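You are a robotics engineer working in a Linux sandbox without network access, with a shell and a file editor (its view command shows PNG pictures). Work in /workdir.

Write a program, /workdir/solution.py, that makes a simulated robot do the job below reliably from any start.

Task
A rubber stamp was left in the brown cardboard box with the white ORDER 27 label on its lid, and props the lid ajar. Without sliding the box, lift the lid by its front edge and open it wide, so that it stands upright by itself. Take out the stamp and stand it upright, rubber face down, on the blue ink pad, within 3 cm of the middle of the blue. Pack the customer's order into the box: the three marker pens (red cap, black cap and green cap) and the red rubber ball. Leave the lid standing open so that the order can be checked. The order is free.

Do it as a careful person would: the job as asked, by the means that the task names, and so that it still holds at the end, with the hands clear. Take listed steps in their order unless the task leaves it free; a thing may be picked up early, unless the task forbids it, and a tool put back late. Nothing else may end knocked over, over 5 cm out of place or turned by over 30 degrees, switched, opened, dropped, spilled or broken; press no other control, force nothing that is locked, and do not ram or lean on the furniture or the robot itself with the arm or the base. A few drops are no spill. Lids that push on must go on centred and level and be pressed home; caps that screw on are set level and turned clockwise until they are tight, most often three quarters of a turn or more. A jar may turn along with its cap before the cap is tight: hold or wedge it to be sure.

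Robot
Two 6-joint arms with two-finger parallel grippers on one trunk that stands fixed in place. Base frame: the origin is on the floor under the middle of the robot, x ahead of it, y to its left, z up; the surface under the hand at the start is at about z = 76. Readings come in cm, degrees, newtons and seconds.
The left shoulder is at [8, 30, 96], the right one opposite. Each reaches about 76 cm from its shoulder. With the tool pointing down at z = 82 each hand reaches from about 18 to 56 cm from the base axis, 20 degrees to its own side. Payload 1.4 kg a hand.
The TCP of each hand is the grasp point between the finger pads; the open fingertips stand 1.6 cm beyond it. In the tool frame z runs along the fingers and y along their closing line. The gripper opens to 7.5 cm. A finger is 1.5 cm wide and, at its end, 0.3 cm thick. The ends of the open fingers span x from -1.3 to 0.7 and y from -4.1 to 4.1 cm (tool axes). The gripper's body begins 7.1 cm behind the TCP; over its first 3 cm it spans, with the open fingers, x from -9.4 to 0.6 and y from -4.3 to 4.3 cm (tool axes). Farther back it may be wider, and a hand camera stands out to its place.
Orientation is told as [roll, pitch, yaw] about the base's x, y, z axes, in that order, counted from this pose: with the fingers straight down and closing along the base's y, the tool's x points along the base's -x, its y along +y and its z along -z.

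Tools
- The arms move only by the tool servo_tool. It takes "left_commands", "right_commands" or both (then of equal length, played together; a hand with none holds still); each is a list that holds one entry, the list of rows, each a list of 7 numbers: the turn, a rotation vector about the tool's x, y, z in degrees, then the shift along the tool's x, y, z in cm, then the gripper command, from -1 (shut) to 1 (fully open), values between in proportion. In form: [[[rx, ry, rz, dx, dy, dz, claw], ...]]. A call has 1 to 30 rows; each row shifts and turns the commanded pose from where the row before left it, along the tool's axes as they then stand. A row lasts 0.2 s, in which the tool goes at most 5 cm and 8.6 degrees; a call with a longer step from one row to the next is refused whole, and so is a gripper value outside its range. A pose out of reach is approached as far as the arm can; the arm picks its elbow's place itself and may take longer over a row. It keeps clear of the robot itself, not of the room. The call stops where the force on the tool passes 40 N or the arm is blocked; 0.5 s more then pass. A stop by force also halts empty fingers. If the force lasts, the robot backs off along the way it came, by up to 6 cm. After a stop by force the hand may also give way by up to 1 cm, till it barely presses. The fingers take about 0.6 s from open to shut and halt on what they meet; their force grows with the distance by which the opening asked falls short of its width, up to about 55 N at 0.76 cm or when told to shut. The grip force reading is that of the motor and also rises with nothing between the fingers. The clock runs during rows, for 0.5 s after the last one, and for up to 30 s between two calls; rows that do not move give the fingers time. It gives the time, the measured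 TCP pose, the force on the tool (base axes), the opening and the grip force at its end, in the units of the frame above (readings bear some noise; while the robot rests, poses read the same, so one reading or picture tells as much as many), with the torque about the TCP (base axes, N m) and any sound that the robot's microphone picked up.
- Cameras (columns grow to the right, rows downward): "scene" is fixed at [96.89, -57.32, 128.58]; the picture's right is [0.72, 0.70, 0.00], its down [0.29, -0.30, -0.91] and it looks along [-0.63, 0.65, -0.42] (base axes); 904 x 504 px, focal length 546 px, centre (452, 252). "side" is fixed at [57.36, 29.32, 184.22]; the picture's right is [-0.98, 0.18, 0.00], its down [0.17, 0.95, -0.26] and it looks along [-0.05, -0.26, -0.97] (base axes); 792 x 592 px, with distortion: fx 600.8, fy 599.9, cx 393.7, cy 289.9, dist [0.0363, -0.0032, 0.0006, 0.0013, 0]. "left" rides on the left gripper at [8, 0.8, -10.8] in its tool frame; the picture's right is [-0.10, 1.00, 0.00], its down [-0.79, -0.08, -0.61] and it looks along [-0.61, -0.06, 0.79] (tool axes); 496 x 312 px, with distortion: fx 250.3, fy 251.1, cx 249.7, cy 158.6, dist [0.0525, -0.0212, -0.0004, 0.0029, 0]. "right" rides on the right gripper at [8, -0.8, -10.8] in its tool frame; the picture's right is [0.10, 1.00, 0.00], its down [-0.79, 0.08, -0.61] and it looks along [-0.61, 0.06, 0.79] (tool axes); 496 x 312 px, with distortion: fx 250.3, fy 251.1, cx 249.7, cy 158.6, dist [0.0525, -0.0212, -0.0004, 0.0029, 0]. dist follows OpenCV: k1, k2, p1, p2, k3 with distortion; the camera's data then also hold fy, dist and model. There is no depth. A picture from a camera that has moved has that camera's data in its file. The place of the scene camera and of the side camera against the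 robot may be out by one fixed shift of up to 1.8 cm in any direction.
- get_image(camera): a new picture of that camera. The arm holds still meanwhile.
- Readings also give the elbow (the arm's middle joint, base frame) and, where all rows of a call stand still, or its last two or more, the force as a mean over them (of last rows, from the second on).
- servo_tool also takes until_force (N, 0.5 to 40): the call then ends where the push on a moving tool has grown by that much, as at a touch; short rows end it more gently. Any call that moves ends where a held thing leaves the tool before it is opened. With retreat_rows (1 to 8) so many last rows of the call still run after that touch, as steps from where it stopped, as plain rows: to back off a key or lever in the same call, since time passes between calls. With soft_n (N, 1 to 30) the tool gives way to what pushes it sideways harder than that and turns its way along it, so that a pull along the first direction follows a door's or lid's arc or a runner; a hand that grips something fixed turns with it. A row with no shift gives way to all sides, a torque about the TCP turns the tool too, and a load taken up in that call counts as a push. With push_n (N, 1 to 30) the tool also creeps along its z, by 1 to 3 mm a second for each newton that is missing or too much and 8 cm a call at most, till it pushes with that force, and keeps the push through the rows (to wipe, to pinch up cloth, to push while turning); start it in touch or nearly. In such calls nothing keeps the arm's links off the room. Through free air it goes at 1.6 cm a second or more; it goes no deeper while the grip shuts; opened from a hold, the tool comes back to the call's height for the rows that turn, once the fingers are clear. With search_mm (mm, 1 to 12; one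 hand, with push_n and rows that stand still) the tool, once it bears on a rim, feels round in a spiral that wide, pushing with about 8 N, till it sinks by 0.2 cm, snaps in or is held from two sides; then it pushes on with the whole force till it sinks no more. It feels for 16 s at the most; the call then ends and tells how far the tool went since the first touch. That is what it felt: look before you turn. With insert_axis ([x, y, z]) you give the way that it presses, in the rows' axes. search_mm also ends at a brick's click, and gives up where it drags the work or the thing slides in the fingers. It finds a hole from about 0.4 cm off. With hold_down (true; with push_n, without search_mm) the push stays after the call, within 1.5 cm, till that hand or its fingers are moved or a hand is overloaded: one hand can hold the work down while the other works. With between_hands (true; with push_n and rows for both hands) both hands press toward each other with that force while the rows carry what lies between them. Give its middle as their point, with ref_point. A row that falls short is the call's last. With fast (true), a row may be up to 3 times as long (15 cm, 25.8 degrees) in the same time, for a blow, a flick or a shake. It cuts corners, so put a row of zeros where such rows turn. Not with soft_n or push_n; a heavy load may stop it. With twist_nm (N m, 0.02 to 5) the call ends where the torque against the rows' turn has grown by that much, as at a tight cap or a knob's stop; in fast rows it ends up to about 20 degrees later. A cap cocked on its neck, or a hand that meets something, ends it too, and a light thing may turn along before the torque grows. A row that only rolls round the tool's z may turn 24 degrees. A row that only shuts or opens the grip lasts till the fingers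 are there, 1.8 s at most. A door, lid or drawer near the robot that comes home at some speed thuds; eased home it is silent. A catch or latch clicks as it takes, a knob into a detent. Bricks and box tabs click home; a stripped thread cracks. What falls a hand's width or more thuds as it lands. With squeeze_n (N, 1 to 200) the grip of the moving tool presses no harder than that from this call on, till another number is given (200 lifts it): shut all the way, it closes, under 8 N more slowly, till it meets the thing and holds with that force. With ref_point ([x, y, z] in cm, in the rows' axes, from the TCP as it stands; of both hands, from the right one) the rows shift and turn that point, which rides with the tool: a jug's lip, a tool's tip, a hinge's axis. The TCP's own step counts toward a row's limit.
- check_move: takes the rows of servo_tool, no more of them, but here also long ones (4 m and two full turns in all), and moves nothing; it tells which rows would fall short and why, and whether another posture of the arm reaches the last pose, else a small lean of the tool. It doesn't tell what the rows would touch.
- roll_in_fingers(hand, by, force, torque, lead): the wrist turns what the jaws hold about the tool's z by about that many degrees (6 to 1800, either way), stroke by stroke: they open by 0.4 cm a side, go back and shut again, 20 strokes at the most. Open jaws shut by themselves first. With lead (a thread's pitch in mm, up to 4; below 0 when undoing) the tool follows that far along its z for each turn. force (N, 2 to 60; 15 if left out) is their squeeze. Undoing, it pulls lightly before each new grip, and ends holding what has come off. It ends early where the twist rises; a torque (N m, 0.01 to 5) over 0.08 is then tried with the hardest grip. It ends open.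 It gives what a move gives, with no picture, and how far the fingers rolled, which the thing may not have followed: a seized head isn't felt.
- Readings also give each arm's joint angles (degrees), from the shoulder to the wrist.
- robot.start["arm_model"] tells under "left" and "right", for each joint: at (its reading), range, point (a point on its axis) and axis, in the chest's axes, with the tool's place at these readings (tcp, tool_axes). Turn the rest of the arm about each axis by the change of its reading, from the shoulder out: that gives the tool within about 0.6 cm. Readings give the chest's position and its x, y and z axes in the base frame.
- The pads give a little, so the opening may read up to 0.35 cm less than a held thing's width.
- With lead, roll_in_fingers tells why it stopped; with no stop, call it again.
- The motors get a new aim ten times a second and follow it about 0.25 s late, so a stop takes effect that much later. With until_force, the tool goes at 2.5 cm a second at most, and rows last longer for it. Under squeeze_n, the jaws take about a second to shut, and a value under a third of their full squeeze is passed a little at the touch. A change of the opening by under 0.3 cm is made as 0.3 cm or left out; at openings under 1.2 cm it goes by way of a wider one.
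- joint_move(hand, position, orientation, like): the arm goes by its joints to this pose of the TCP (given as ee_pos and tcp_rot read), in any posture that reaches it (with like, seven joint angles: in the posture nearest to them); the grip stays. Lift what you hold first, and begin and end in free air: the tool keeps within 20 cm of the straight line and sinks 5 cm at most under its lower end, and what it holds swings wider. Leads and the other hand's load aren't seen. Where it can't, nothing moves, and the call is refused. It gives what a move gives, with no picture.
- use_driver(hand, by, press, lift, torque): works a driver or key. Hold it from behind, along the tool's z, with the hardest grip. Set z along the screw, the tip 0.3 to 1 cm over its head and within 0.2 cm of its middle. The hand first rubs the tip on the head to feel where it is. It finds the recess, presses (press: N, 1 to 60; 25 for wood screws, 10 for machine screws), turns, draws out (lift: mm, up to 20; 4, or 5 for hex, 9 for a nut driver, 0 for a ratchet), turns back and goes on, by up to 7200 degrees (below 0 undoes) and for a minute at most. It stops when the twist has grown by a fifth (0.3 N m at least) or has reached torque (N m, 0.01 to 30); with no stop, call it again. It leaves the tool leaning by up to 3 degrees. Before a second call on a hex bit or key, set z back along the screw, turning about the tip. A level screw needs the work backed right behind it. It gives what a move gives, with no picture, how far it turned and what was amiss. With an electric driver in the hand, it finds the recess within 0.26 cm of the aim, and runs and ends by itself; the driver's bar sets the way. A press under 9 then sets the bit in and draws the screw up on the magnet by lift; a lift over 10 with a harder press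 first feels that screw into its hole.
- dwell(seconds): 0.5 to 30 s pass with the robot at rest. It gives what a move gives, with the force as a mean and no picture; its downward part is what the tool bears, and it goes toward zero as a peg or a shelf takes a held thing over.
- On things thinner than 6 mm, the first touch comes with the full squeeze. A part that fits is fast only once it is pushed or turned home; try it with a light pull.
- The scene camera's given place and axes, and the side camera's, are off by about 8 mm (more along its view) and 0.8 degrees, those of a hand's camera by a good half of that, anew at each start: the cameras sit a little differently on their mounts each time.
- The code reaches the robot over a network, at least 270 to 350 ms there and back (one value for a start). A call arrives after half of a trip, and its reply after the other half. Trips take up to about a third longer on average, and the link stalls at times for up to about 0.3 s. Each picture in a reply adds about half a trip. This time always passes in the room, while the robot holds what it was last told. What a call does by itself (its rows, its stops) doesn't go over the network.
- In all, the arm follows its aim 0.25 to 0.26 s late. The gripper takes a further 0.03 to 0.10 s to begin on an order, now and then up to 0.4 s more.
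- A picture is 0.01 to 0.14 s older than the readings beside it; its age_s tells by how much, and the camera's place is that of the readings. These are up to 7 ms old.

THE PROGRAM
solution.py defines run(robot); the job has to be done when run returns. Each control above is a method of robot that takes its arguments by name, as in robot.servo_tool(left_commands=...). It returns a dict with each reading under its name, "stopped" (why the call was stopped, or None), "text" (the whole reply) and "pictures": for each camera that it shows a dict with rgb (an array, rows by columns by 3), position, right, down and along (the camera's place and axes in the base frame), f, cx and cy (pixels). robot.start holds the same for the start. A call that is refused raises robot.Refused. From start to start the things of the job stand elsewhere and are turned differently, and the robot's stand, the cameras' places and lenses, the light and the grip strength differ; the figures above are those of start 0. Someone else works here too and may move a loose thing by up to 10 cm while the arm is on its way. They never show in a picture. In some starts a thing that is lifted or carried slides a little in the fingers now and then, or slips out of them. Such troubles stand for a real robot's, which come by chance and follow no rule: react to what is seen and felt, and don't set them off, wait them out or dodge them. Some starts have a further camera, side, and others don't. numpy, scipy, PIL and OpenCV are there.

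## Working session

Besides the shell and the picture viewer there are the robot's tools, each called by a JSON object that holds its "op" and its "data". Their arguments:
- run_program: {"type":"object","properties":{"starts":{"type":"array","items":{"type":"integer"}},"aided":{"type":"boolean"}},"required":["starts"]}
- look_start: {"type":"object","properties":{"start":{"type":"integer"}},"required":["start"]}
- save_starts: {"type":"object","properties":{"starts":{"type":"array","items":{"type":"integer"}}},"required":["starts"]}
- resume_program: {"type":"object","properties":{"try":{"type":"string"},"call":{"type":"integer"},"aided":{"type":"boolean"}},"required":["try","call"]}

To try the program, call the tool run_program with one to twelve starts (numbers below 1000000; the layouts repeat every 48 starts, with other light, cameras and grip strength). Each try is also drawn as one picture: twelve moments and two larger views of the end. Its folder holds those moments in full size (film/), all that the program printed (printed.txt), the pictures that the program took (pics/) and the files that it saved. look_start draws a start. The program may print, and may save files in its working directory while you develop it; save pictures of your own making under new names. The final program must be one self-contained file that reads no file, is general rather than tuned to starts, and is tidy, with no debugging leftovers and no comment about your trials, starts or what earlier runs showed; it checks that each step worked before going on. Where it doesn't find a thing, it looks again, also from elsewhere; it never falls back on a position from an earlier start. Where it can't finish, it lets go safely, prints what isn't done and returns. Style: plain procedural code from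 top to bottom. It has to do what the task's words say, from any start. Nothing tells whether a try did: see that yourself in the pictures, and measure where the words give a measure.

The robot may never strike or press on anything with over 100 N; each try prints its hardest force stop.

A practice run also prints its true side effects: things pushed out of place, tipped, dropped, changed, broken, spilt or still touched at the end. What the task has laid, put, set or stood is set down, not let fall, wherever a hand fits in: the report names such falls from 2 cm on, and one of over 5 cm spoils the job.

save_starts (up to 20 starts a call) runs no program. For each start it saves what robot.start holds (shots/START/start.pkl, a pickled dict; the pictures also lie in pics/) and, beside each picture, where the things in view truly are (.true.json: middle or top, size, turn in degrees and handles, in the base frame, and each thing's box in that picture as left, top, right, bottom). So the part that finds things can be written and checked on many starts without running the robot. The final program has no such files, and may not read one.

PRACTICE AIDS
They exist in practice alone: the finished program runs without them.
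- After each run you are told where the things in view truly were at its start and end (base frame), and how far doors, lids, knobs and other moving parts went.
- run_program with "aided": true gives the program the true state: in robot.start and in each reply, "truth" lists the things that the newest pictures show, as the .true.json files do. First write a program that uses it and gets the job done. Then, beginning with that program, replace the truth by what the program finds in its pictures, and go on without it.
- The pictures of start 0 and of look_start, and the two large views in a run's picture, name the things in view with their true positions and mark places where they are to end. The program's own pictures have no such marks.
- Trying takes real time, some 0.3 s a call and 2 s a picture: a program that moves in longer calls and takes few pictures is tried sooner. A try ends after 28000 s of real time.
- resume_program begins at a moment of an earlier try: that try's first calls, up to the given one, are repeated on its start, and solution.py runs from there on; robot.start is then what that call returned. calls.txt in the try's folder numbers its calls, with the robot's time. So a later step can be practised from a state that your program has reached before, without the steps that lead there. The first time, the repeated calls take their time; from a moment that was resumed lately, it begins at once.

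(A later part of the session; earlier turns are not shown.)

View /workdir/dev/m.png

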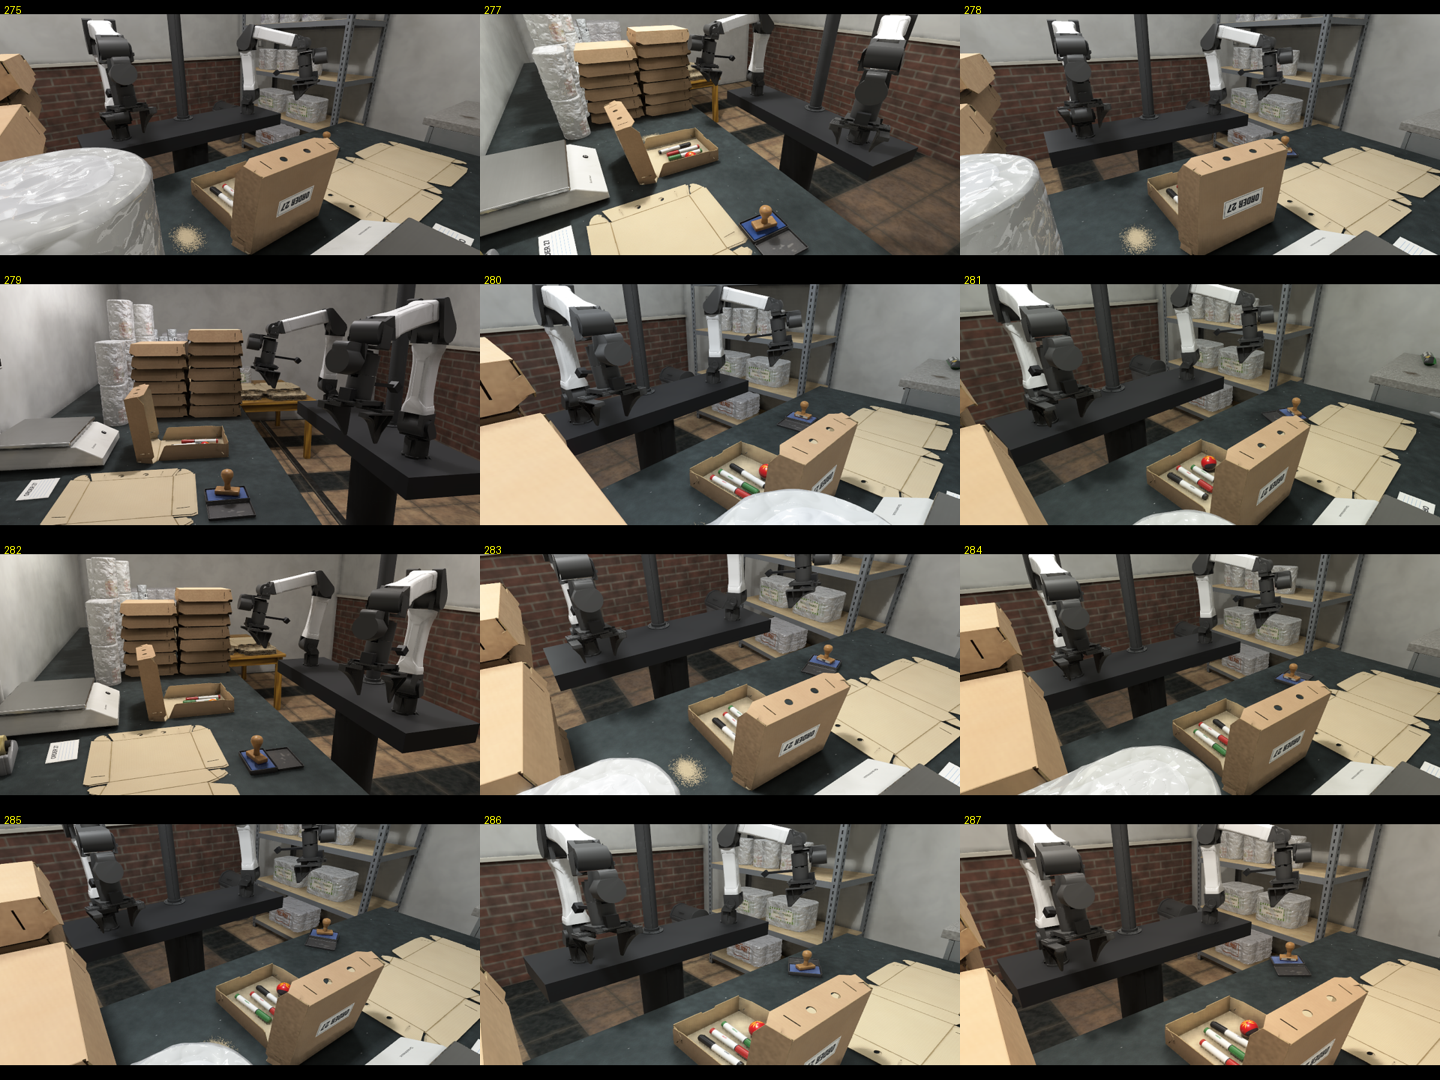

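{"op": "run_program", "data": {"starts": [288,289,290,291,292,293,294,295,296,297,298,299]}}

```text
start 288: the program ran to its end; ended at 576 s after 220 calls; force stops 0; side effects: none; picture: runs/043_start288/film.png
truly, at the start (base frame, cm): box lid middle [60.3, -10.0, 82.3], turned to 7.7 degrees (shut 0.0, open 98.0); ink pad top [44.6, 39.3, 77.4], turned -106.0 degrees; marker pen middle [42.0, 12.0, 76.9], turned 0.0 degrees; marker pen middle [52.0, 14.0, 76.9], turned -115.0 degrees; marker pen middle [46.0, -30.0, 76.9], turned 0.0 degrees; rubber ball middle [43.8, 18.0, 78.2], turned -2.0 degrees; ink pad middle [48.1, 38.3, 76.8], turned -106.0 degrees; lid right flap middle [62.8, 25.9, 76.1], turned to 0.0 degrees (shut 73.0, open 0.0); lid right flap middle [63.3, 25.4, 76.3], turned to 0.0 degrees (shut 73.0, open 0.0); lid right back tab middle [63.4, 40.2, 76.3], turned to 0.0 degrees (shut 88.0, open 0.0); lid right back tab middle [63.1, 40.7, 76.1], turned to 0.0 degrees (shut 88.0, open 0.0); order box middle [59.9, -10.0, 78.9], turned 0.0 degrees; lid right corner tab middle [62.7, 12.3, 76.1], turned to 0.0 degrees (shut 85.0, open 0.0); lid right corner tab middle [63.3, 11.8, 76.3], turned to 0.0 degrees (shut 85.0, open 0.0); box lid middle [46.9, -64.4, 93.6], turned to -0.0 degrees (shut 0.0, open 98.0); takeaway box middle [46.6, -64.4, 91.8], turned 177.0 degrees
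truly, at the end (base frame, cm): box lid middle [77.7, -10.0, 87.5], turned to 96.8 degrees (shut 0.0, open 98.0); rubber stamp middle [44.6, 39.4, 81.3], turned 57.0 degrees; ink pad top [44.6, 39.3, 77.4], turned -106.0 degrees; marker pen middle [58.3, -15.1, 77.0], turned 2.0 degrees; order box tray top [60.0, -10.0, 76.2], turned 0.0 degrees; marker pen middle [57.9, -11.3, 77.1], turned -179.0 degrees; marker pen middle [57.3, -7.8, 77.1], turned 2.0 degrees; rubber ball middle [57.8, -3.9, 78.4], turned 1.0 degrees; ink pad middle [48.1, 38.3, 76.8], turned -106.0 degrees; box lid middle [46.9, -64.4, 93.6], turned to -0.0 degrees (shut 0.0, open 98.0); box lid middle [47.1, -65.3, 100.1], turned to -0.0 degrees (shut 0.0, open 98.0); takeaway box middle [46.6, -64.4, 91.8], turned 177.0 degrees; takeaway box middle [46.7, -65.3, 98.2], turned 176.0 degrees; takeaway box middle [46.3, -63.4, 111.1], turned 176.0 degrees; box lid middle [47.0, -65.3, 87.2], turned to -0.0 degrees (shut 0.0, open 98.0); box lid middle [46.6, -63.4, 112.9], turned to -0.0 degrees (shut 0.0, open 98.0)
truly, parts that move: box lid turns from 0 (shut) to 98 (open) degrees: 7.7 at the start, 7.7 to 7.7 on the way, 7.7 at the end; lid right flap turns from 73 (shut) to 0 (open) degrees: 0 at the start, 0 to 0 on the way, 0 at the end; lid right flap turns from 73 (shut) to 0 (open) degrees: 0 at the start, 0 to 0 on the way, 0 at the end; lid right back tab turns from 88 (shut) to 0 (open) degrees: 0 at the start, 0 to 0 on the way, 0 at the end; lid right back tab turns from 88 (shut) to 0 (open) degrees: 0 at the start, 0 to 0 on the way, 0 at the end; lid right corner tab turns from 85 (shut) to 0 (open) degrees: 0 at the start, 0 to 0 on the way, 0 at the end; lid right corner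 tab turns from 85 (shut) to 0 (open) degrees: 0 at the start, 0 to 0 on the way, 0 at the end; box lid turns from 0 (shut) to 98 (open) degrees: -0 at the start, -0 to -0 on the way, -0 at the end
The lid stands open, the stamp is on the pad and the order is packed.

start 289: the program ran to its end; ended at 572 s after 217 calls; force stops 0; side effects: none; picture: runs/043_start289/film.png
truly, at the start (base frame, cm): box lid middle [60.3, -15.0, 82.3], turned to 7.7 degrees (shut 0.0, open 98.0); ink pad top [49.5, 24.5, 77.4], turned -18.0 degrees; marker pen middle [42.0, 7.0, 76.9], turned 0.0 degrees; marker pen middle [52.0, 9.0, 76.9], turned -115.0 degrees; marker pen middle [46.0, -35.0, 76.9], turned 0.0 degrees; rubber ball middle [38.2, 25.0, 78.2], turned -98.0 degrees; ink pad middle [50.6, 28.0, 76.8], turned -18.0 degrees; order box middle [59.9, -15.0, 78.9], turned 0.0 degrees; lid right back tab middle [63.1, 35.7, 76.1], turned to 0.0 degrees (shut 88.0, open 0.0); lid right back tab middle [63.4, 35.2, 76.3], turned to 0.0 degrees (shut 88.0, open 0.0); lid right flap middle [62.8, 20.9, 76.1], turned to 0.0 degrees (shut 73.0, open 0.0); lid right flap middle [63.3, 20.4, 76.3], turned to 0.0 degrees (shut 73.0, open 0.0); tray right flap middle [64.0, 51.0, 76.3], turned to -0.0 degrees (shut 90.0, open 0.0); lid right corner tab middle [62.7, 7.3, 76.1], turned to 0.0 degrees (shut 85.0, open 0.0); tray right flap middle [63.8, 51.5, 76.1], turned to 0.0 degrees (shut 90.0, open 0.0); lid right corner tab middle [63.3, 6.8, 76.3], turned to 0.0 degrees (shut 85.0, open 0.0)
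truly, at the end (base frame, cm): box lid middle [77.9, -15.0, 87.4], turned to 97.7 degrees (shut 0.0, open 98.0); rubber stamp middle [49.1, 24.6, 81.3], turned -25.0 degrees; ink pad top [49.5, 24.5, 77.4], turned -18.0 degrees; marker pen middle [57.7, -19.7, 77.1], turned 1.0 degrees; order box tray top [60.0, -15.0, 76.2], turned 0.0 degrees; marker pen middle [57.6, -16.1, 77.1], turned 178.0 degrees; marker pen middle [58.3, -12.9, 77.1], turned 1.0 degrees; rubber ball middle [55.3, -8.9, 78.4], turned -64.0 degrees; ink pad middle [50.6, 28.0, 76.8], turned -18.0 degrees; order box middle [59.9, -15.0, 78.9], turned 0.0 degrees; box lid middle [46.9, -69.4, 93.6], turned to -0.0 degrees (shut 0.0, open 98.0); box lid middle [47.1, -70.3, 100.1], turned to -0.0 degrees (shut 0.0, open 98.0); takeaway box middle [46.6, -69.4, 91.8], turned 177.0 degrees; takeaway box middle [46.3, -68.4, 111.1], turned 176.0 degrees; takeaway box middle [46.7, -70.3, 98.2], turned 176.0 degrees; lid right back tab middle [63.1, 35.7, 76.1], turned to 0.0 degrees (shut 88.0, open 0.0)
truly, parts that move: box lid turns from 0 (shut) to 98 (open) degrees: 7.7 at the start, 7.7 to 97.9 on the way, 97.7 at the end; lid right back tab turns from 88 (shut) to 0 (open) degrees: 0 at the start, 0 to 0 on the way, 0 at the end; lid right back tab turns from 88 (shut) to 0 (open) degrees: 0 at the start, 0 to 0 on the way, 0 at the end; lid right flap turns from 73 (shut) to 0 (open) degrees: 0 at the start, 0 to 0 on the way, 0 at the end; lid right flap turns from 73 (shut) to 0 (open) degrees: 0 at the start, 0 to 0 on the way, 0 at the end; tray right flap turns from 90 (shut) to 0 (open) degrees: -0 at the start, -0 to -0 on the way, -0 at the end; lid right corner tab turns from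 85 (shut) to 0 (open) degrees: 0 at the start, 0 to 0 on the way, 0 at the end; tray right flap turns from 90 (shut) to 0 (open) degrees: 0 at the start, 0 to 0 on the way, 0 at the end
The lid stands open, the stamp is on the pad and the order is packed.

start 290: the program ran to its end; ended at 564 s after 214 calls; force stops 0; side effects: none; picture: runs/043_start290/film.png
truly, at the start (base frame, cm): box lid middle [55.3, -10.0, 82.3], turned to 7.7 degrees (shut 0.0, open 98.0); ink pad top [48.2, 36.3, 77.4], turned 176.0 degrees; marker pen middle [37.0, 12.0, 76.9], turned 0.0 degrees; marker pen middle [47.0, 14.0, 76.9], turned -115.0 degrees; marker pen middle [41.0, -30.0, 76.9], turned 0.0 degrees; rubber ball middle [30.4, 36.1, 78.2], turned 145.0 degrees; ink pad middle [47.9, 32.7, 76.8], turned 176.0 degrees; lid right flap middle [57.8, 25.9, 76.1], turned to 0.0 degrees (shut 73.0, open 0.0); lid right flap middle [58.3, 25.4, 76.3], turned to 0.0 degrees (shut 73.0, open 0.0); lid right back tab middle [58.4, 40.2, 76.3], turned to 0.0 degrees (shut 88.0, open 0.0); lid right back tab middle [58.1, 40.7, 76.1], turned to 0.0 degrees (shut 88.0, open 0.0); order box middle [54.9, -10.0, 78.9], turned 0.0 degrees; lid right corner tab middle [57.7, 12.3, 76.1], turned to 0.0 degrees (shut 85.0, open 0.0); lid right corner tab middle [58.3, 11.8, 76.3], turned to 0.0 degrees (shut 85.0, open 0.0); tray right flap middle [59.0, 56.0, 76.3], turned to -0.0 degrees (shut 90.0, open 0.0); box lid middle [41.9, -64.4, 93.6], turned to -0.0 degrees (shut 0.0, open 98.0)
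truly, at the end (base frame, cm): box lid middle [72.8, -10.0, 87.5], turned to 97.2 degrees (shut 0.0, open 98.0); rubber stamp middle [48.3, 36.4, 81.3], turned -4.0 degrees; ink pad top [48.2, 36.3, 77.4], turned 176.0 degrees; marker pen middle [56.9, -14.8, 77.1], turned -1.0 degrees; order box tray top [55.0, -10.0, 76.2], turned 0.0 degrees; marker pen middle [55.1, -7.5, 77.1], turned -176.0 degrees; marker pen middle [52.7, -11.6, 77.1], turned 0.0 degrees; rubber ball middle [50.6, -3.3, 78.4], turned 52.0 degrees; ink pad middle [47.9, 32.7, 76.8], turned 176.0 degrees; box lid middle [41.9, -64.4, 93.6], turned to -0.0 degrees (shut 0.0, open 98.0); box lid middle [42.1, -65.3, 100.1], turned to -0.0 degrees (shut 0.0, open 98.0); takeaway box middle [41.7, -65.3, 98.2], turned 176.0 degrees; order box middle [54.9, -10.0, 78.9], turned 0.0 degrees; box lid middle [42.0, -65.3, 87.2], turned to -0.0 degrees (shut 0.0, open 98.0); box lid middle [41.6, -63.4, 112.9], turned to -0.0 degrees (shut 0.0, open 98.0); lid right back tab middle [58.1, 40.7, 76.1], turned to 0.0 degrees (shut 88.0, open 0.0)
truly, parts that move: box lid turns from 0 (shut) to 98 (open) degrees: 7.7 at the start, 7.7 to 97.5 on the way, 97.2 at the end; lid right flap turns from 73 (shut) to 0 (open) degrees: 0 at the start, 0 to 0 on the way, 0 at the end; lid right flap turns from 73 (shut) to 0 (open) degrees: 0 at the start, 0 to 0 on the way, 0 at the end; lid right back tab turns from 88 (shut) to 0 (open) degrees: 0 at the start, 0 to 0 on the way, 0 at the end; lid right back tab turns from 88 (shut) to 0 (open) degrees: 0 at the start, 0 to 0 on the way, 0 at the end; lid right corner tab turns from 85 (shut) to 0 (open) degrees: 0 at the start, 0 to 0 on the way, 0 at the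 end; lid right corner tab turns from 85 (shut) to 0 (open) degrees: 0 at the start, 0 to 0 on the way, 0 at the end; tray right flap turns from 90 (shut) to 0 (open) degrees: -0 at the start, -0 to -0 on the way, -0 at the end
The lid stands open, the stamp is on the pad and the order is packed.

start 291: the program ran to its end; ended at 580 s after 211 calls; force stops 0; side effects: none; picture: runs/043_start291/film.png
truly, at the start (base frame, cm): box lid middle [60.3, -5.0, 82.3], turned to 7.7 degrees (shut 0.0, open 98.0); ink pad top [50.2, 37.9, 77.5], turned -36.0 degrees; marker pen middle [42.0, 17.0, 76.9], turned 0.0 degrees; marker pen middle [52.0, 19.0, 76.9], turned -115.0 degrees; marker pen middle [46.0, -25.0, 76.9], turned 0.0 degrees; rubber ball middle [37.2, 23.5, 78.2], turned -57.0 degrees; ink pad middle [52.3, 40.8, 76.9], turned -36.0 degrees; lid right flap middle [62.8, 30.9, 76.1], turned to -0.0 degrees (shut 73.0, open 0.0); lid right flap middle [63.3, 30.4, 76.3], turned to -0.0 degrees (shut 73.0, open 0.0); lid right corner tab middle [62.7, 17.3, 76.1], turned to 0.0 degrees (shut 85.0, open 0.0); lid right corner tab middle [63.3, 16.8, 76.3], turned to 0.0 degrees (shut 85.0, open 0.0); lid right back tab middle [63.4, 45.2, 76.3], turned to 0.0 degrees (shut 88.0, open 0.0); box lid middle [46.9, -59.4, 93.6], turned to -0.0 degrees (shut 0.0, open 98.0); lid right back tab middle [63.1, 45.7, 76.1], turned to 0.0 degrees (shut 88.0, open 0.0); box lid middle [47.0, -60.3, 87.2], turned to -0.0 degrees (shut 0.0, open 98.0); box lid middle [47.2, -59.6, 80.8], turned to -0.0 degrees (shut 0.0, open 98.0)
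truly, at the end (base frame, cm): box lid middle [78.0, -5.0, 87.4], turned to 97.7 degrees (shut 0.0, open 98.0); rubber stamp middle [50.8, 38.1, 81.4], turned -40.0 degrees; ink pad top [50.2, 37.9, 77.5], turned -36.0 degrees; marker pen middle [57.1, -9.9, 77.1], turned 1.0 degrees; order box tray top [60.1, -5.0, 76.2], turned 0.0 degrees; marker pen middle [58.6, -5.4, 77.1], turned -179.0 degrees; marker pen middle [58.1, -3.1, 77.1], turned -4.0 degrees; rubber ball middle [57.8, 1.1, 78.4], turned -67.0 degrees; ink pad middle [52.3, 40.8, 76.9], turned -36.0 degrees; box lid middle [46.9, -59.4, 93.6], turned to -0.0 degrees (shut 0.0, open 98.0); box lid middle [47.1, -60.3, 100.1], turned to -0.0 degrees (shut 0.0, open 98.0); box lid middle [47.0, -60.3, 87.2], turned to -0.0 degrees (shut 0.0, open 98.0); box lid middle [46.8, -60.8, 106.5], turned to -0.0 degrees (shut 0.0, open 98.0); box lid middle [46.6, -58.4, 112.9], turned to -0.0 degrees (shut 0.0, open 98.0); box lid middle [47.2, -59.6, 80.8], turned to -0.0 degrees (shut 0.0, open 98.0); box lid middle [46.8, -57.7, 119.4], turned to -0.0 degrees (shut 0.0, open 98.0)
truly, parts that move: box lid turns from 0 (shut) to 98 (open) degrees: 7.7 at the start, 7.7 to 7.7 on the way, 7.7 at the end; lid right flap turns from 73 (shut) to 0 (open) degrees: -0 at the start, -0 to -0 on the way, -0 at the end; lid right flap turns from 73 (shut) to 0 (open) degrees: -0 at the start, -0 to -0 on the way, -0 at the end; lid right corner tab turns from 85 (shut) to 0 (open) degrees: 0 at the start, 0 to 0 on the way, 0 at the end; lid right corner tab turns from 85 (shut) to 0 (open) degrees: 0 at the start, 0 to 0 on the way, 0 at the end; lid right back tab turns from 88 (shut) to 0 (open) degrees: 0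 at the start, 0 to 0 on the way, 0 at the end; box lid turns from 0 (shut) to 98 (open) degrees: -0 at the start, -0 to -0 on the way, -0 at the end; lid right back tab turns from 88 (shut) to 0 (open) degrees: 0 at the start, 0 to 0 on the way, 0 at the end
The lid stands open, the stamp is on the pad and the order is packed.

start 292: the program ran to its end; ended at 582 s after 226 calls; force stops 0; side effects: none; picture: runs/043_start292/film.png
truly, at the start (base frame, cm): box lid middle [55.3, -15.0, 82.3], turned to 7.7 degrees (shut 0.0, open 98.0); ink pad top [39.7, 34.8, 77.4], turned -136.0 degrees; marker pen middle [37.0, 7.0, 76.9], turned 0.0 degrees; marker pen middle [47.0, 9.0, 76.9], turned -115.0 degrees; marker pen middle [41.0, -35.0, 76.9], turned 0.0 degrees; rubber ball middle [38.8, 15.9, 78.2], turned -161.0 degrees; ink pad middle [42.2, 32.2, 76.8], turned -136.0 degrees; order box middle [54.9, -15.0, 78.9], turned 0.0 degrees; lid right back tab middle [58.1, 35.7, 76.1], turned to 0.0 degrees (shut 88.0, open 0.0); lid right back tab middle [58.4, 35.2, 76.3], turned to 0.0 degrees (shut 88.0, open 0.0); lid right flap middle [57.8, 20.9, 76.1], turned to 0.0 degrees (shut 73.0, open 0.0); lid right flap middle [58.3, 20.4, 76.3], turned to 0.0 degrees (shut 73.0, open 0.0); tray right flap middle [59.0, 51.0, 76.3], turned to -0.0 degrees (shut 90.0, open 0.0); lid right corner tab middle [57.7, 7.3, 76.1], turned to 0.0 degrees (shut 85.0, open 0.0); tray right flap middle [58.8, 51.5, 76.1], turned to 0.0 degrees (shut 90.0, open 0.0); lid right corner tab middle [58.3, 6.8, 76.3], turned to 0.0 degrees (shut 85.0, open 0.0)
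truly, at the end (base frame, cm): box lid middle [72.8, -15.0, 87.5], turned to 97.5 degrees (shut 0.0, open 98.0); rubber stamp middle [39.9, 35.0, 81.3], turned 45.0 degrees; ink pad top [39.7, 34.8, 77.4], turned -136.0 degrees; marker pen middle [53.5, -20.0, 77.1], turned -1.0 degrees; order box tray top [55.0, -15.0, 76.2], turned 0.0 degrees; marker pen middle [58.0, -12.6, 77.1], turned -177.0 degrees; marker pen middle [52.9, -16.3, 77.1], turned -2.0 degrees; rubber ball middle [53.4, -8.9, 78.4], turned -168.0 degrees; ink pad middle [42.2, 32.2, 76.8], turned -136.0 degrees; order box middle [54.9, -15.0, 78.9], turned 0.0 degrees; lid right back tab middle [58.1, 35.7, 76.1], turned to 0.0 degrees (shut 88.0, open 0.0); lid right back tab middle [58.4, 35.2, 76.3], turned to 0.0 degrees (shut 88.0, open 0.0); box lid middle [41.9, -69.4, 93.6], turned to -0.0 degrees (shut 0.0, open 98.0); tray right flap middle [59.0, 51.0, 76.3], turned to -0.0 degrees (shut 90.0, open 0.0); tray right flap middle [58.8, 51.5, 76.1], turned to 0.0 degrees (shut 90.0, open 0.0); box lid middle [42.1, -70.3, 100.1], turned to -0.0 degrees (shut 0.0, open 98.0)
truly, parts that move: box lid turns from 0 (shut) to 98 (open) degrees: 7.7 at the start, 7.7 to 97.7 on the way, 97.5 at the end; lid right back tab turns from 88 (shut) to 0 (open) degrees: 0 at the start, 0 to 0 on the way, 0 at the end; lid right back tab turns from 88 (shut) to 0 (open) degrees: 0 at the start, 0 to 0 on the way, 0 at the end; lid right flap turns from 73 (shut) to 0 (open) degrees: 0 at the start, 0 to 0 on the way, 0 at the end; lid right flap turns from 73 (shut) to 0 (open) degrees: 0 at the start, 0 to 0 on the way, 0 at the end; tray right flap turns from 90 (shut) to 0 (open) degrees: -0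 at the start, -0 to -0 on the way, -0 at the end; lid right corner tab turns from 85 (shut) to 0 (open) degrees: 0 at the start, 0 to 0 on the way, 0 at the end; tray right flap turns from 90 (shut) to 0 (open) degrees: 0 at the start, 0 to 0 on the way, 0 at the end
The lid stands open, the stamp is on the pad and the order is packed.

start 293: the program ran to its end; ended at 575 s after 213 calls; force stops 0; side effects: none; picture: runs/043_start293/film.png
truly, at the start (base frame, cm): box lid middle [60.3, -10.0, 82.3], turned to 7.7 degrees (shut 0.0, open 98.0); ink pad top [40.5, 43.3, 77.4], turned -109.0 degrees; marker pen middle [42.0, 12.0, 76.9], turned 0.0 degrees; marker pen middle [52.0, 14.0, 76.9], turned -115.0 degrees; marker pen middle [46.0, -30.0, 76.9], turned 0.0 degrees; rubber ball middle [35.5, 23.3, 78.2], turned -178.0 degrees; ink pad middle [43.9, 42.1, 76.8], turned -109.0 degrees; lid right flap middle [62.8, 25.9, 76.1], turned to 0.0 degrees (shut 73.0, open 0.0); lid right flap middle [63.3, 25.4, 76.3], turned to 0.0 degrees (shut 73.0, open 0.0); lid right back tab middle [63.4, 40.2, 76.3], turned to 0.0 degrees (shut 88.0, open 0.0); order box middle [59.9, -10.0, 78.9], turned 0.0 degrees; lid right corner tab middle [62.7, 12.3, 76.1], turned to 0.0 degrees (shut 85.0, open 0.0); lid right corner tab middle [63.3, 11.8, 76.3], turned to 0.0 degrees (shut 85.0, open 0.0); box lid middle [46.9, -64.4, 93.6], turned to -0.0 degrees (shut 0.0, open 98.0); box lid middle [47.0, -65.3, 87.2], turned to -0.0 degrees (shut 0.0, open 98.0); box lid middle [47.2, -64.6, 80.8], turned to -0.0 degrees (shut 0.0, open 98.0)
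truly, at the end (base frame, cm): box lid middle [77.9, -10.0, 87.5], turned to 97.5 degrees (shut 0.0, open 98.0); rubber stamp middle [40.5, 43.7, 81.3], turned 62.0 degrees; ink pad top [40.5, 43.3, 77.4], turned -109.0 degrees; marker pen middle [57.8, -14.6, 77.1], turned 0.0 degrees; order box tray top [60.0, -10.0, 76.2], turned 0.0 degrees; marker pen middle [57.6, -7.6, 77.1], turned -175.0 degrees; marker pen middle [57.9, -11.2, 77.1], turned 2.0 degrees; rubber ball middle [58.4, -3.6, 78.4], turned 174.0 degrees; ink pad middle [43.9, 42.1, 76.8], turned -109.0 degrees; box lid middle [46.9, -64.4, 93.6], turned to -0.0 degrees (shut 0.0, open 98.0); box lid middle [47.1, -65.3, 100.1], turned to -0.0 degrees (shut 0.0, open 98.0); box lid middle [47.0, -65.3, 87.2], turned to -0.0 degrees (shut 0.0, open 98.0); box lid middle [46.6, -63.4, 112.9], turned to -0.0 degrees (shut 0.0, open 98.0); box lid middle [46.8, -65.8, 106.5], turned to -0.0 degrees (shut 0.0, open 98.0); takeaway box middle [46.4, -62.7, 117.5], turned 177.0 degrees; box lid middle [47.2, -64.6, 80.8], turned to -0.0 degrees (shut 0.0, open 98.0)
truly, parts that move: box lid turns from 0 (shut) to 98 (open) degrees: 7.7 at the start, 7.7 to 7.7 on the way, 7.7 at the end; lid right flap turns from 73 (shut) to 0 (open) degrees: 0 at the start, 0 to 0 on the way, 0 at the end; lid right flap turns from 73 (shut) to 0 (open) degrees: 0 at the start, 0 to 0 on the way, 0 at the end; lid right back tab turns from 88 (shut) to 0 (open) degrees: 0 at the start, 0 to 0 on the way, 0 at the end; lid right corner tab turns from 85 (shut) to 0 (open) degrees: 0 at the start, 0 to 0 on the way, 0 at the end; lid right corner tab turns from 85 (shut) to 0 (open) degrees: 0 at the start, 0 to 0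 on the way, 0 at the end; box lid turns from 0 (shut) to 98 (open) degrees: -0 at the start, -0 to -0 on the way, -0 at the end; box lid turns from 0 (shut) to 98 (open) degrees: -0 at the start, -0 to -0 on the way, -0 at the end
The lid stands open, the stamp is on the pad and the order is packed.

start 294: the program ran to its end; ended at 757 s after 281 calls; force stops 0; side effects: none; picture: runs/043_start294/film.png
truly, at the start (base frame, cm): box lid middle [65.3, -10.0, 82.3], turned to 7.7 degrees (shut 0.0, open 98.0); ink pad top [50.4, 29.5, 77.4], turned -30.0 degrees; marker pen middle [47.0, 12.0, 76.9], turned 0.0 degrees; marker pen middle [57.0, 14.0, 76.9], turned -115.0 degrees; marker pen middle [51.0, -30.0, 76.9], turned 0.0 degrees; rubber ball middle [40.3, 17.7, 78.2], turned -17.0 degrees; ink pad middle [52.2, 32.6, 76.8], turned -30.0 degrees; lid right flap middle [67.8, 25.9, 76.1], turned to 0.0 degrees (shut 73.0, open 0.0); lid right flap middle [68.3, 25.4, 76.3], turned to 0.0 degrees (shut 73.0, open 0.0); lid right back tab middle [68.4, 40.2, 76.3], turned to 0.0 degrees (shut 88.0, open 0.0); order box middle [64.9, -10.0, 78.9], turned 0.0 degrees; lid right corner tab middle [67.7, 12.3, 76.1], turned to 0.0 degrees (shut 85.0, open 0.0); lid right corner tab middle [68.3, 11.8, 76.3], turned to 0.0 degrees (shut 85.0, open 0.0); box lid middle [51.9, -64.4, 93.6], turned to -0.0 degrees (shut 0.0, open 98.0); box lid middle [52.0, -65.3, 87.2], turned to -0.0 degrees (shut 0.0, open 98.0); box lid middle [52.2, -64.6, 80.8], turned to -0.0 degrees (shut 0.0, open 98.0)
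truly, at the end (base frame, cm): box lid middle [82.5, -9.9, 87.7], turned to 95.0 degrees (shut 0.0, open 98.0); rubber stamp middle [50.4, 29.2, 81.3], turned -38.0 degrees; ink pad top [50.4, 29.5, 77.4], turned -30.0 degrees; marker pen middle [61.8, -11.4, 77.1], turned 0.0 degrees; order box tray top [65.1, -10.0, 76.2], turned 0.0 degrees; marker pen middle [62.2, -14.6, 77.1], turned -179.0 degrees; marker pen middle [61.8, -7.8, 77.1], turned -1.0 degrees; rubber ball middle [61.8, -3.5, 78.4], turned -6.0 degrees; ink pad middle [52.2, 32.6, 76.8], turned -30.0 degrees; box lid middle [51.9, -64.4, 93.6], turned to -0.0 degrees (shut 0.0, open 98.0); box lid middle [52.1, -65.3, 100.1], turned to -0.0 degrees (shut 0.0, open 98.0); box lid middle [51.6, -63.4, 112.9], turned to -0.0 degrees (shut 0.0, open 98.0); box lid middle [52.0, -65.3, 87.2], turned to -0.0 degrees (shut 0.0, open 98.0); box lid middle [51.8, -65.8, 106.5], turned to -0.0 degrees (shut 0.0, open 98.0); takeaway box middle [51.4, -62.7, 117.5], turned 177.0 degrees; box lid middle [52.2, -64.6, 80.8], turned to -0.0 degrees (shut 0.0, open 98.0)
truly, parts that move: box lid turns from 0 (shut) to 98 (open) degrees: 7.7 at the start, 7.7 to 7.7 on the way, 7.7 at the end; lid right flap turns from 73 (shut) to 0 (open) degrees: 0 at the start, 0 to 0 on the way, 0 at the end; lid right flap turns from 73 (shut) to 0 (open) degrees: 0 at the start, 0 to 0 on the way, 0 at the end; lid right back tab turns from 88 (shut) to 0 (open) degrees: 0 at the start, 0 to 0 on the way, 0 at the end; lid right corner tab turns from 85 (shut) to 0 (open) degrees: 0 at the start, 0 to 0 on the way, 0 at the end; lid right corner tab turns from 85 (shut) to 0 (open) degrees: 0 at the start, 0 to 0 on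 the way, 0 at the end; box lid turns from 0 (shut) to 98 (open) degrees: -0 at the start, -0 to -0 on the way, -0 at the end; box lid turns from 0 (shut) to 98 (open) degrees: -0 at the start, -0 to -0 on the way, -0 at the end
The lid stands open, the stamp is on the pad and the order is packed.

start 295: the program ran to its end; ended at 540 s after 213 calls; force stops 0; side effects: none; picture: runs/043_start295/film.png
truly, at the start (base frame, cm): box lid middle [55.3, -10.0, 82.3], turned to 7.7 degrees (shut 0.0, open 98.0); ink pad top [44.8, 36.4, 77.4], turned -164.0 degrees; marker pen middle [37.0, 12.0, 76.9], turned 0.0 degrees; marker pen middle [47.0, 14.0, 76.9], turned -115.0 degrees; marker pen middle [41.0, -30.0, 76.9], turned 0.0 degrees; rubber ball middle [31.8, 27.6, 78.2], turned 1.0 degrees; ink pad middle [45.8, 32.9, 76.8], turned -164.0 degrees; lid right flap middle [57.8, 25.9, 76.1], turned to 0.0 degrees (shut 73.0, open 0.0); lid right flap middle [58.3, 25.4, 76.3], turned to 0.0 degrees (shut 73.0, open 0.0); lid right back tab middle [58.4, 40.2, 76.3], turned to 0.0 degrees (shut 88.0, open 0.0); lid right back tab middle [58.1, 40.7, 76.1], turned to 0.0 degrees (shut 88.0, open 0.0); order box middle [54.9, -10.0, 78.9], turned 0.0 degrees; lid right corner tab middle [57.7, 12.3, 76.1], turned to 0.0 degrees (shut 85.0, open 0.0); lid right corner tab middle [58.3, 11.8, 76.3], turned to 0.0 degrees (shut 85.0, open 0.0); tray right flap middle [59.0, 56.0, 76.3], turned to -0.0 degrees (shut 90.0, open 0.0); box lid middle [41.9, -64.4, 93.6], turned to -0.0 degrees (shut 0.0, open 98.0)
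truly, at the end (base frame, cm): box lid middle [72.6, -10.0, 87.6], turned to 96.4 degrees (shut 0.0, open 98.0); rubber stamp middle [44.9, 36.6, 81.3], turned 12.0 degrees; ink pad top [44.8, 36.4, 77.4], turned -164.0 degrees; marker pen middle [53.5, -11.1, 77.1], turned -1.0 degrees; order box tray top [55.0, -10.0, 76.2], turned 0.0 degrees; marker pen middle [53.9, -14.6, 77.1], turned -178.0 degrees; marker pen middle [58.4, -8.0, 77.1], turned -1.0 degrees; rubber ball middle [50.3, -4.2, 78.4], turned 20.0 degrees; ink pad middle [45.8, 32.9, 76.8], turned -164.0 degrees; box lid middle [41.9, -64.4, 93.6], turned to -0.0 degrees (shut 0.0, open 98.0); box lid middle [42.1, -65.3, 100.1], turned to -0.0 degrees (shut 0.0, open 98.0); box lid middle [42.0, -65.3, 87.2], turned to -0.0 degrees (shut 0.0, open 98.0); box lid middle [41.6, -63.4, 112.9], turned to -0.0 degrees (shut 0.0, open 98.0); box lid middle [41.8, -65.8, 106.5], turned to -0.0 degrees (shut 0.0, open 98.0); order box middle [54.9, -10.0, 78.9], turned 0.0 degrees; lid right back tab middle [58.1, 40.7, 76.1], turned to 0.0 degrees (shut 88.0, open 0.0)
truly, parts that move: box lid turns from 0 (shut) to 98 (open) degrees: 7.7 at the start, 7.7 to 97.2 on the way, 96.4 at the end; lid right flap turns from 73 (shut) to 0 (open) degrees: 0 at the start, 0 to 0 on the way, 0 at the end; lid right flap turns from 73 (shut) to 0 (open) degrees: 0 at the start, 0 to 0 on the way, 0 at the end; lid right back tab turns from 88 (shut) to 0 (open) degrees: 0 at the start, 0 to 0 on the way, 0 at the end; lid right back tab turns from 88 (shut) to 0 (open) degrees: 0 at the start, 0 to 0 on the way, 0 at the end; lid right corner tab turns from 85 (shut) to 0 (open) degrees: 0 at the start, 0 to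 0 on the way, 0 at the end; lid right corner tab turns from 85 (shut) to 0 (open) degrees: 0 at the start, 0 to 0 on the way, 0 at the end; tray right flap turns from 90 (shut) to 0 (open) degrees: -0 at the start, -0 to -0 on the way, -0 at the end
The lid stands open, the stamp is on the pad and the order is packed.

start 296: the program ran to its end; ended at 626 s after 232 calls; force stops 0; side effects: none; picture: runs/043_start296/film.png
truly, at the start (base frame, cm): box lid middle [65.3, -5.0, 82.3], turned to 7.7 degrees (shut 0.0, open 98.0); ink pad top [44.9, 48.0, 77.4], turned -154.0 degrees; marker pen middle [47.0, 17.0, 76.9], turned 0.0 degrees; marker pen middle [57.0, 19.0, 76.9], turned -115.0 degrees; marker pen middle [51.0, -25.0, 76.9], turned 0.0 degrees; rubber ball middle [49.8, 31.3, 78.2], turned 162.0 degrees; ink pad middle [46.5, 44.8, 76.8], turned -154.0 degrees; lid right flap middle [67.8, 30.9, 76.1], turned to 0.0 degrees (shut 73.0, open 0.0); lid right flap middle [68.3, 30.4, 76.3], turned to 0.0 degrees (shut 73.0, open 0.0); box lid middle [51.9, -59.4, 93.6], turned to -0.0 degrees (shut 0.0, open 98.0); box lid middle [52.0, -60.3, 87.2], turned to -0.0 degrees (shut 0.0, open 98.0); box lid middle [52.2, -59.6, 80.8], turned to -0.0 degrees (shut 0.0, open 98.0); lid right corner tab middle [67.7, 17.3, 76.1], turned to 0.0 degrees (shut 85.0, open 0.0); lid right corner tab middle [68.3, 16.8, 76.3], turned to 0.0 degrees (shut 85.0, open 0.0); takeaway box middle [51.8, -59.6, 78.9], turned 176.0 degrees; box lid middle [52.1, -60.3, 100.1], turned to -0.0 degrees (shut 0.0, open 98.0)
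truly, at the end (base frame, cm): box lid middle [82.7, -5.0, 87.6], turned to 96.4 degrees (shut 0.0, open 98.0); rubber stamp middle [44.8, 48.5, 81.3], turned 8.0 degrees; ink pad top [44.9, 48.1, 77.4], turned -154.0 degrees; marker pen middle [64.5, -6.2, 77.1], turned -1.0 degrees; order box tray top [65.0, -5.0, 76.2], turned 0.0 degrees; marker pen middle [62.6, -2.8, 77.1], turned 180.0 degrees; marker pen middle [63.8, -9.8, 77.1], turned 3.0 degrees; rubber ball middle [63.5, 2.0, 78.4], turned 111.0 degrees; ink pad middle [46.5, 44.8, 76.8], turned -154.0 degrees; box lid middle [51.9, -59.4, 93.6], turned to -0.0 degrees (shut 0.0, open 98.0); box lid middle [52.1, -60.3, 100.1], turned to -0.0 degrees (shut 0.0, open 98.0); takeaway box middle [51.6, -59.4, 91.8], turned 177.0 degrees; takeaway box middle [51.3, -58.4, 111.1], turned 176.0 degrees; box lid middle [51.8, -60.8, 106.5], turned to -0.0 degrees (shut 0.0, open 98.0); box lid middle [52.0, -60.3, 87.2], turned to -0.0 degrees (shut 0.0, open 98.0); box lid middle [51.6, -58.4, 112.9], turned to -0.0 degrees (shut 0.0, open 98.0)
truly, parts that move: box lid turns from 0 (shut) to 98 (open) degrees: 7.7 at the start, 7.7 to 7.7 on the way, 7.7 at the end; lid right flap turns from 73 (shut) to 0 (open) degrees: 0 at the start, 0 to 0 on the way, 0 at the end; lid right flap turns from 73 (shut) to 0 (open) degrees: 0 at the start, 0 to 0 on the way, 0 at the end; box lid turns from 0 (shut) to 98 (open) degrees: -0 at the start, -0 to -0 on the way, -0 at the end; box lid turns from 0 (shut) to 98 (open) degrees: -0 at the start, -0 to -0 on the way, -0 at the end; box lid turns from 0 (shut) to 98 (open) degrees: -0 at the start, -0 to -0 on the way, -0 at the end; lid right corner tab turns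 from 85 (shut) to 0 (open) degrees: 0 at the start, 0 to 0 on the way, 0 at the end; lid right corner tab turns from 85 (shut) to 0 (open) degrees: 0 at the start, 0 to 0 on the way, 0 at the end
The lid stands open, the stamp is on the pad and the order is packed.

start 297: the program ran to its end; ended at 568 s after 210 calls; force stops 0; side effects: none; picture: runs/043_start297/film.png
truly, at the start (base frame, cm): box lid middle [60.3, -10.0, 82.3], turned to 7.7 degrees (shut 0.0, open 98.0); ink pad top [51.5, 33.9, 77.4], turned 54.0 degrees; marker pen middle [42.0, 12.0, 76.9], turned 0.0 degrees; marker pen middle [52.0, 14.0, 76.9], turned -115.0 degrees; marker pen middle [46.0, -30.0, 76.9], turned 0.0 degrees; rubber ball middle [35.6, 25.2, 78.2], turned 10.0 degrees; ink pad middle [48.6, 36.0, 76.8], turned 54.0 degrees; lid right flap middle [62.8, 25.9, 76.1], turned to 0.0 degrees (shut 73.0, open 0.0); lid right flap middle [63.3, 25.4, 76.3], turned to 0.0 degrees (shut 73.0, open 0.0); lid right back tab middle [63.1, 40.7, 76.1], turned to 0.0 degrees (shut 88.0, open 0.0); lid right back tab middle [63.4, 40.2, 76.3], turned to 0.0 degrees (shut 88.0, open 0.0); order box middle [59.9, -10.0, 78.9], turned 0.0 degrees; lid right corner tab middle [62.7, 12.3, 76.1], turned to 0.0 degrees (shut 85.0, open 0.0); lid right corner tab middle [63.3, 11.8, 76.3], turned to 0.0 degrees (shut 85.0, open 0.0); box lid middle [46.9, -64.4, 93.6], turned to -0.0 degrees (shut 0.0, open 98.0); box lid middle [47.0, -65.3, 87.2], turned to -0.0 degrees (shut 0.0, open 98.0)
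truly, at the end (base frame, cm): box lid middle [77.9, -10.0, 87.4], turned to 97.7 degrees (shut 0.0, open 98.0); rubber stamp middle [51.3, 33.8, 81.3], turned -121.0 degrees; ink pad top [51.5, 33.9, 77.4], turned 54.0 degrees; marker pen middle [57.3, -14.7, 77.1], turned -3.0 degrees; order box tray top [60.0, -10.0, 76.2], turned 0.0 degrees; marker pen middle [60.1, -10.8, 77.1], turned 179.0 degrees; marker pen middle [57.3, -7.9, 77.1], turned -7.0 degrees; rubber ball middle [58.0, -4.4, 78.4], turned 21.0 degrees; ink pad middle [48.6, 36.0, 76.8], turned 54.0 degrees; box lid middle [46.9, -64.4, 93.6], turned to -0.0 degrees (shut 0.0, open 98.0); box lid middle [47.1, -65.3, 100.1], turned to -0.0 degrees (shut 0.0, open 98.0); takeaway box middle [46.6, -64.4, 91.8], turned 177.0 degrees; takeaway box middle [46.7, -65.3, 98.2], turned 176.0 degrees; takeaway box middle [46.3, -63.4, 111.1], turned 176.0 degrees; box lid middle [47.0, -65.3, 87.2], turned to -0.0 degrees (shut 0.0, open 98.0); box lid middle [46.6, -63.4, 112.9], turned to -0.0 degrees (shut 0.0, open 98.0)
truly, parts that move: box lid turns from 0 (shut) to 98 (open) degrees: 7.7 at the start, 7.7 to 7.7 on the way, 7.7 at the end; lid right flap turns from 73 (shut) to 0 (open) degrees: 0 at the start, 0 to 0 on the way, 0 at the end; lid right flap turns from 73 (shut) to 0 (open) degrees: 0 at the start, 0 to 0 on the way, 0 at the end; lid right back tab turns from 88 (shut) to 0 (open) degrees: 0 at the start, 0 to 0 on the way, 0 at the end; lid right back tab turns from 88 (shut) to 0 (open) degrees: 0 at the start, 0 to 0 on the way, 0 at the end; lid right corner tab turns from 85 (shut) to 0 (open) degrees: 0 at the start, 0 to 0 on the way, 0 at the end; lid right corner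 tab turns from 85 (shut) to 0 (open) degrees: 0 at the start, 0 to 0 on the way, 0 at the end; box lid turns from 0 (shut) to 98 (open) degrees: -0 at the start, -0 to -0 on the way, -0 at the end
The lid stands open, the stamp is on the pad and the order is packed.

start 298: the program ran to its end; ended at 596 s after 224 calls; force stops 0; side effects: none; picture: runs/043_start298/film.png
truly, at the start (base frame, cm): box lid middle [60.3, -10.0, 82.3], turned to 7.7 degrees (shut 0.0, open 98.0); ink pad top [41.5, 32.7, 77.4], turned -84.0 degrees; marker pen middle [42.0, 12.0, 76.9], turned 0.0 degrees; marker pen middle [52.0, 14.0, 76.9], turned -115.0 degrees; marker pen middle [46.0, -30.0, 76.9], turned 0.0 degrees; rubber ball middle [34.6, 18.0, 78.2], turned 6.0 degrees; ink pad middle [45.1, 33.1, 76.8], turned -84.0 degrees; lid right flap middle [62.8, 25.9, 76.1], turned to 0.0 degrees (shut 73.0, open 0.0); lid right flap middle [63.3, 25.4, 76.3], turned to 0.0 degrees (shut 73.0, open 0.0); lid right back tab middle [63.4, 40.2, 76.3], turned to 0.0 degrees (shut 88.0, open 0.0); order box middle [59.9, -10.0, 78.9], turned 0.0 degrees; lid right corner tab middle [62.7, 12.3, 76.1], turned to 0.0 degrees (shut 85.0, open 0.0); lid right corner tab middle [63.3, 11.8, 76.3], turned to 0.0 degrees (shut 85.0, open 0.0); box lid middle [46.9, -64.4, 93.6], turned to -0.0 degrees (shut 0.0, open 98.0); box lid middle [47.0, -65.3, 87.2], turned to -0.0 degrees (shut 0.0, open 98.0); box lid middle [47.2, -64.6, 80.8], turned to -0.0 degrees (shut 0.0, open 98.0)
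truly, at the end (base frame, cm): box lid middle [77.5, -10.0, 87.6], turned to 95.8 degrees (shut 0.0, open 98.0); rubber stamp middle [41.5, 32.7, 81.3], turned -89.0 degrees; ink pad top [41.5, 32.7, 77.4], turned -84.0 degrees; marker pen middle [57.6, -14.7, 77.1], turned -3.0 degrees; marker pen middle [58.7, -10.7, 77.1], turned 175.0 degrees; marker pen middle [58.6, -8.1, 77.1], turned 1.0 degrees; rubber ball middle [57.1, -3.8, 78.4], turned -26.0 degrees; ink pad middle [45.1, 33.1, 76.8], turned -84.0 degrees; box lid middle [46.9, -64.4, 93.6], turned to -0.0 degrees (shut 0.0, open 98.0); box lid middle [47.1, -65.3, 100.1], turned to -0.0 degrees (shut 0.0, open 98.0); box lid middle [47.0, -65.3, 87.2], turned to -0.0 degrees (shut 0.0, open 98.0); box lid middle [46.8, -65.8, 106.5], turned to -0.0 degrees (shut 0.0, open 98.0); box lid middle [46.6, -63.4, 112.9], turned to -0.0 degrees (shut 0.0, open 98.0); order box middle [60.0, -10.0, 78.9], turned 0.0 degrees; box lid middle [47.2, -64.6, 80.8], turned to -0.0 degrees (shut 0.0, open 98.0); takeaway box middle [46.4, -62.7, 117.5], turned 177.0 degrees
truly, parts that move: box lid turns from 0 (shut) to 98 (open) degrees: 7.7 at the start, 7.7 to 7.7 on the way, 7.7 at the end; lid right flap turns from 73 (shut) to 0 (open) degrees: 0 at the start, 0 to 0 on the way, 0 at the end; lid right flap turns from 73 (shut) to 0 (open) degrees: 0 at the start, 0 to 0 on the way, 0 at the end; lid right back tab turns from 88 (shut) to 0 (open) degrees: 0 at the start, 0 to 0 on the way, 0 at the end; lid right corner tab turns from 85 (shut) to 0 (open) degrees: 0 at the start, 0 to 0 on the way, 0 at the end; lid right corner tab turns from 85 (shut) to 0 (open) degrees: 0 at the start, 0 to 0 on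 the way, 0 at the end; box lid turns from 0 (shut) to 98 (open) degrees: -0 at the start, -0 to -0 on the way, -0 at the end; box lid turns from 0 (shut) to 98 (open) degrees: -0 at the start, -0 to -0 on the way, -0 at the end
The lid stands open, the stamp is on the pad and the order is packed.

start 299: the program ran to its end; ended at 600 s after 220 calls; force stops 0; side effects: none; picture: runs/043_start299/film.png
truly, at the start (base frame, cm): box lid middle [60.3, -10.0, 82.3], turned to 7.7 degrees (shut 0.0, open 98.0); ink pad top [51.2, 43.0, 77.4], turned 171.0 degrees; marker pen middle [42.0, 12.0, 76.9], turned 0.0 degrees; marker pen middle [52.0, 14.0, 76.9], turned -115.0 degrees; marker pen middle [46.0, -30.0, 76.9], turned 0.0 degrees; rubber ball middle [42.4, 27.6, 78.2], turned 176.0 degrees; ink pad middle [50.6, 39.4, 76.8], turned 171.0 degrees; lid right flap middle [62.8, 25.9, 76.1], turned to 0.0 degrees (shut 73.0, open 0.0); lid right flap middle [63.3, 25.4, 76.3], turned to 0.0 degrees (shut 73.0, open 0.0); lid right back tab middle [63.4, 40.2, 76.3], turned to 0.0 degrees (shut 88.0, open 0.0); lid right back tab middle [63.1, 40.7, 76.1], turned to 0.0 degrees (shut 88.0, open 0.0); order box middle [59.9, -10.0, 78.9], turned 0.0 degrees; lid right corner tab middle [62.7, 12.3, 76.1], turned to 0.0 degrees (shut 85.0, open 0.0); lid right corner tab middle [63.3, 11.8, 76.3], turned to 0.0 degrees (shut 85.0, open 0.0); box lid middle [46.9, -64.4, 93.6], turned to -0.0 degrees (shut 0.0, open 98.0); box lid middle [47.0, -65.3, 87.2], turned to -0.0 degrees (shut 0.0, open 98.0)
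truly, at the end (base frame, cm): box lid middle [77.5, -10.0, 87.7], turned to 95.7 degrees (shut 0.0, open 98.0); rubber stamp middle [51.0, 43.2, 81.3], turned -4.0 degrees; ink pad top [51.2, 43.0, 77.4], turned 171.0 degrees; marker pen middle [57.0, -11.2, 77.1], turned 2.0 degrees; order box tray top [60.0, -10.0, 76.2], turned 0.0 degrees; marker pen middle [58.3, -14.8, 77.1], turned -179.0 degrees; marker pen middle [57.5, -7.9, 77.1], turned -2.0 degrees; rubber ball middle [58.5, -3.7, 78.4], turned -170.0 degrees; ink pad middle [50.6, 39.4, 76.8], turned 171.0 degrees; box lid middle [46.9, -64.4, 93.6], turned to -0.0 degrees (shut 0.0, open 98.0); box lid middle [47.1, -65.3, 100.1], turned to -0.0 degrees (shut 0.0, open 98.0); takeaway box middle [46.6, -64.4, 91.8], turned 177.0 degrees; takeaway box middle [46.7, -65.3, 98.2], turned 176.0 degrees; takeaway box middle [46.3, -63.4, 111.1], turned 176.0 degrees; box lid middle [47.0, -65.3, 87.2], turned to -0.0 degrees (shut 0.0, open 98.0); box lid middle [46.6, -63.4, 112.9], turned to -0.0 degrees (shut 0.0, open 98.0)
truly, parts that move: box lid turns from 0 (shut) to 98 (open) degrees: 7.7 at the start, 7.7 to 7.7 on the way, 7.7 at the end; lid right flap turns from 73 (shut) to 0 (open) degrees: 0 at the start, 0 to 0 on the way, 0 at the end; lid right flap turns from 73 (shut) to 0 (open) degrees: 0 at the start, 0 to 0 on the way, 0 at the end; lid right back tab turns from 88 (shut) to 0 (open) degrees: 0 at the start, 0 to 0 on the way, 0 at the end; lid right back tab turns from 88 (shut) to 0 (open) degrees: 0 at the start, 0 to 0 on the way, 0 at the end; lid right corner tab turns from 85 (shut) to 0 (open) degrees: 0 at the start, 0 to 0 on the way, 0 at the end; lid right corner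 tab turns from 85 (shut) to 0 (open) degrees: 0 at the start, 0 to 0 on the way, 0 at the end; box lid turns from 0 (shut) to 98 (open) degrees: -0 at the start, -0 to -0 on the way, -0 at the end
The lid stands open, the stamp is on the pad and the order is packed.
```

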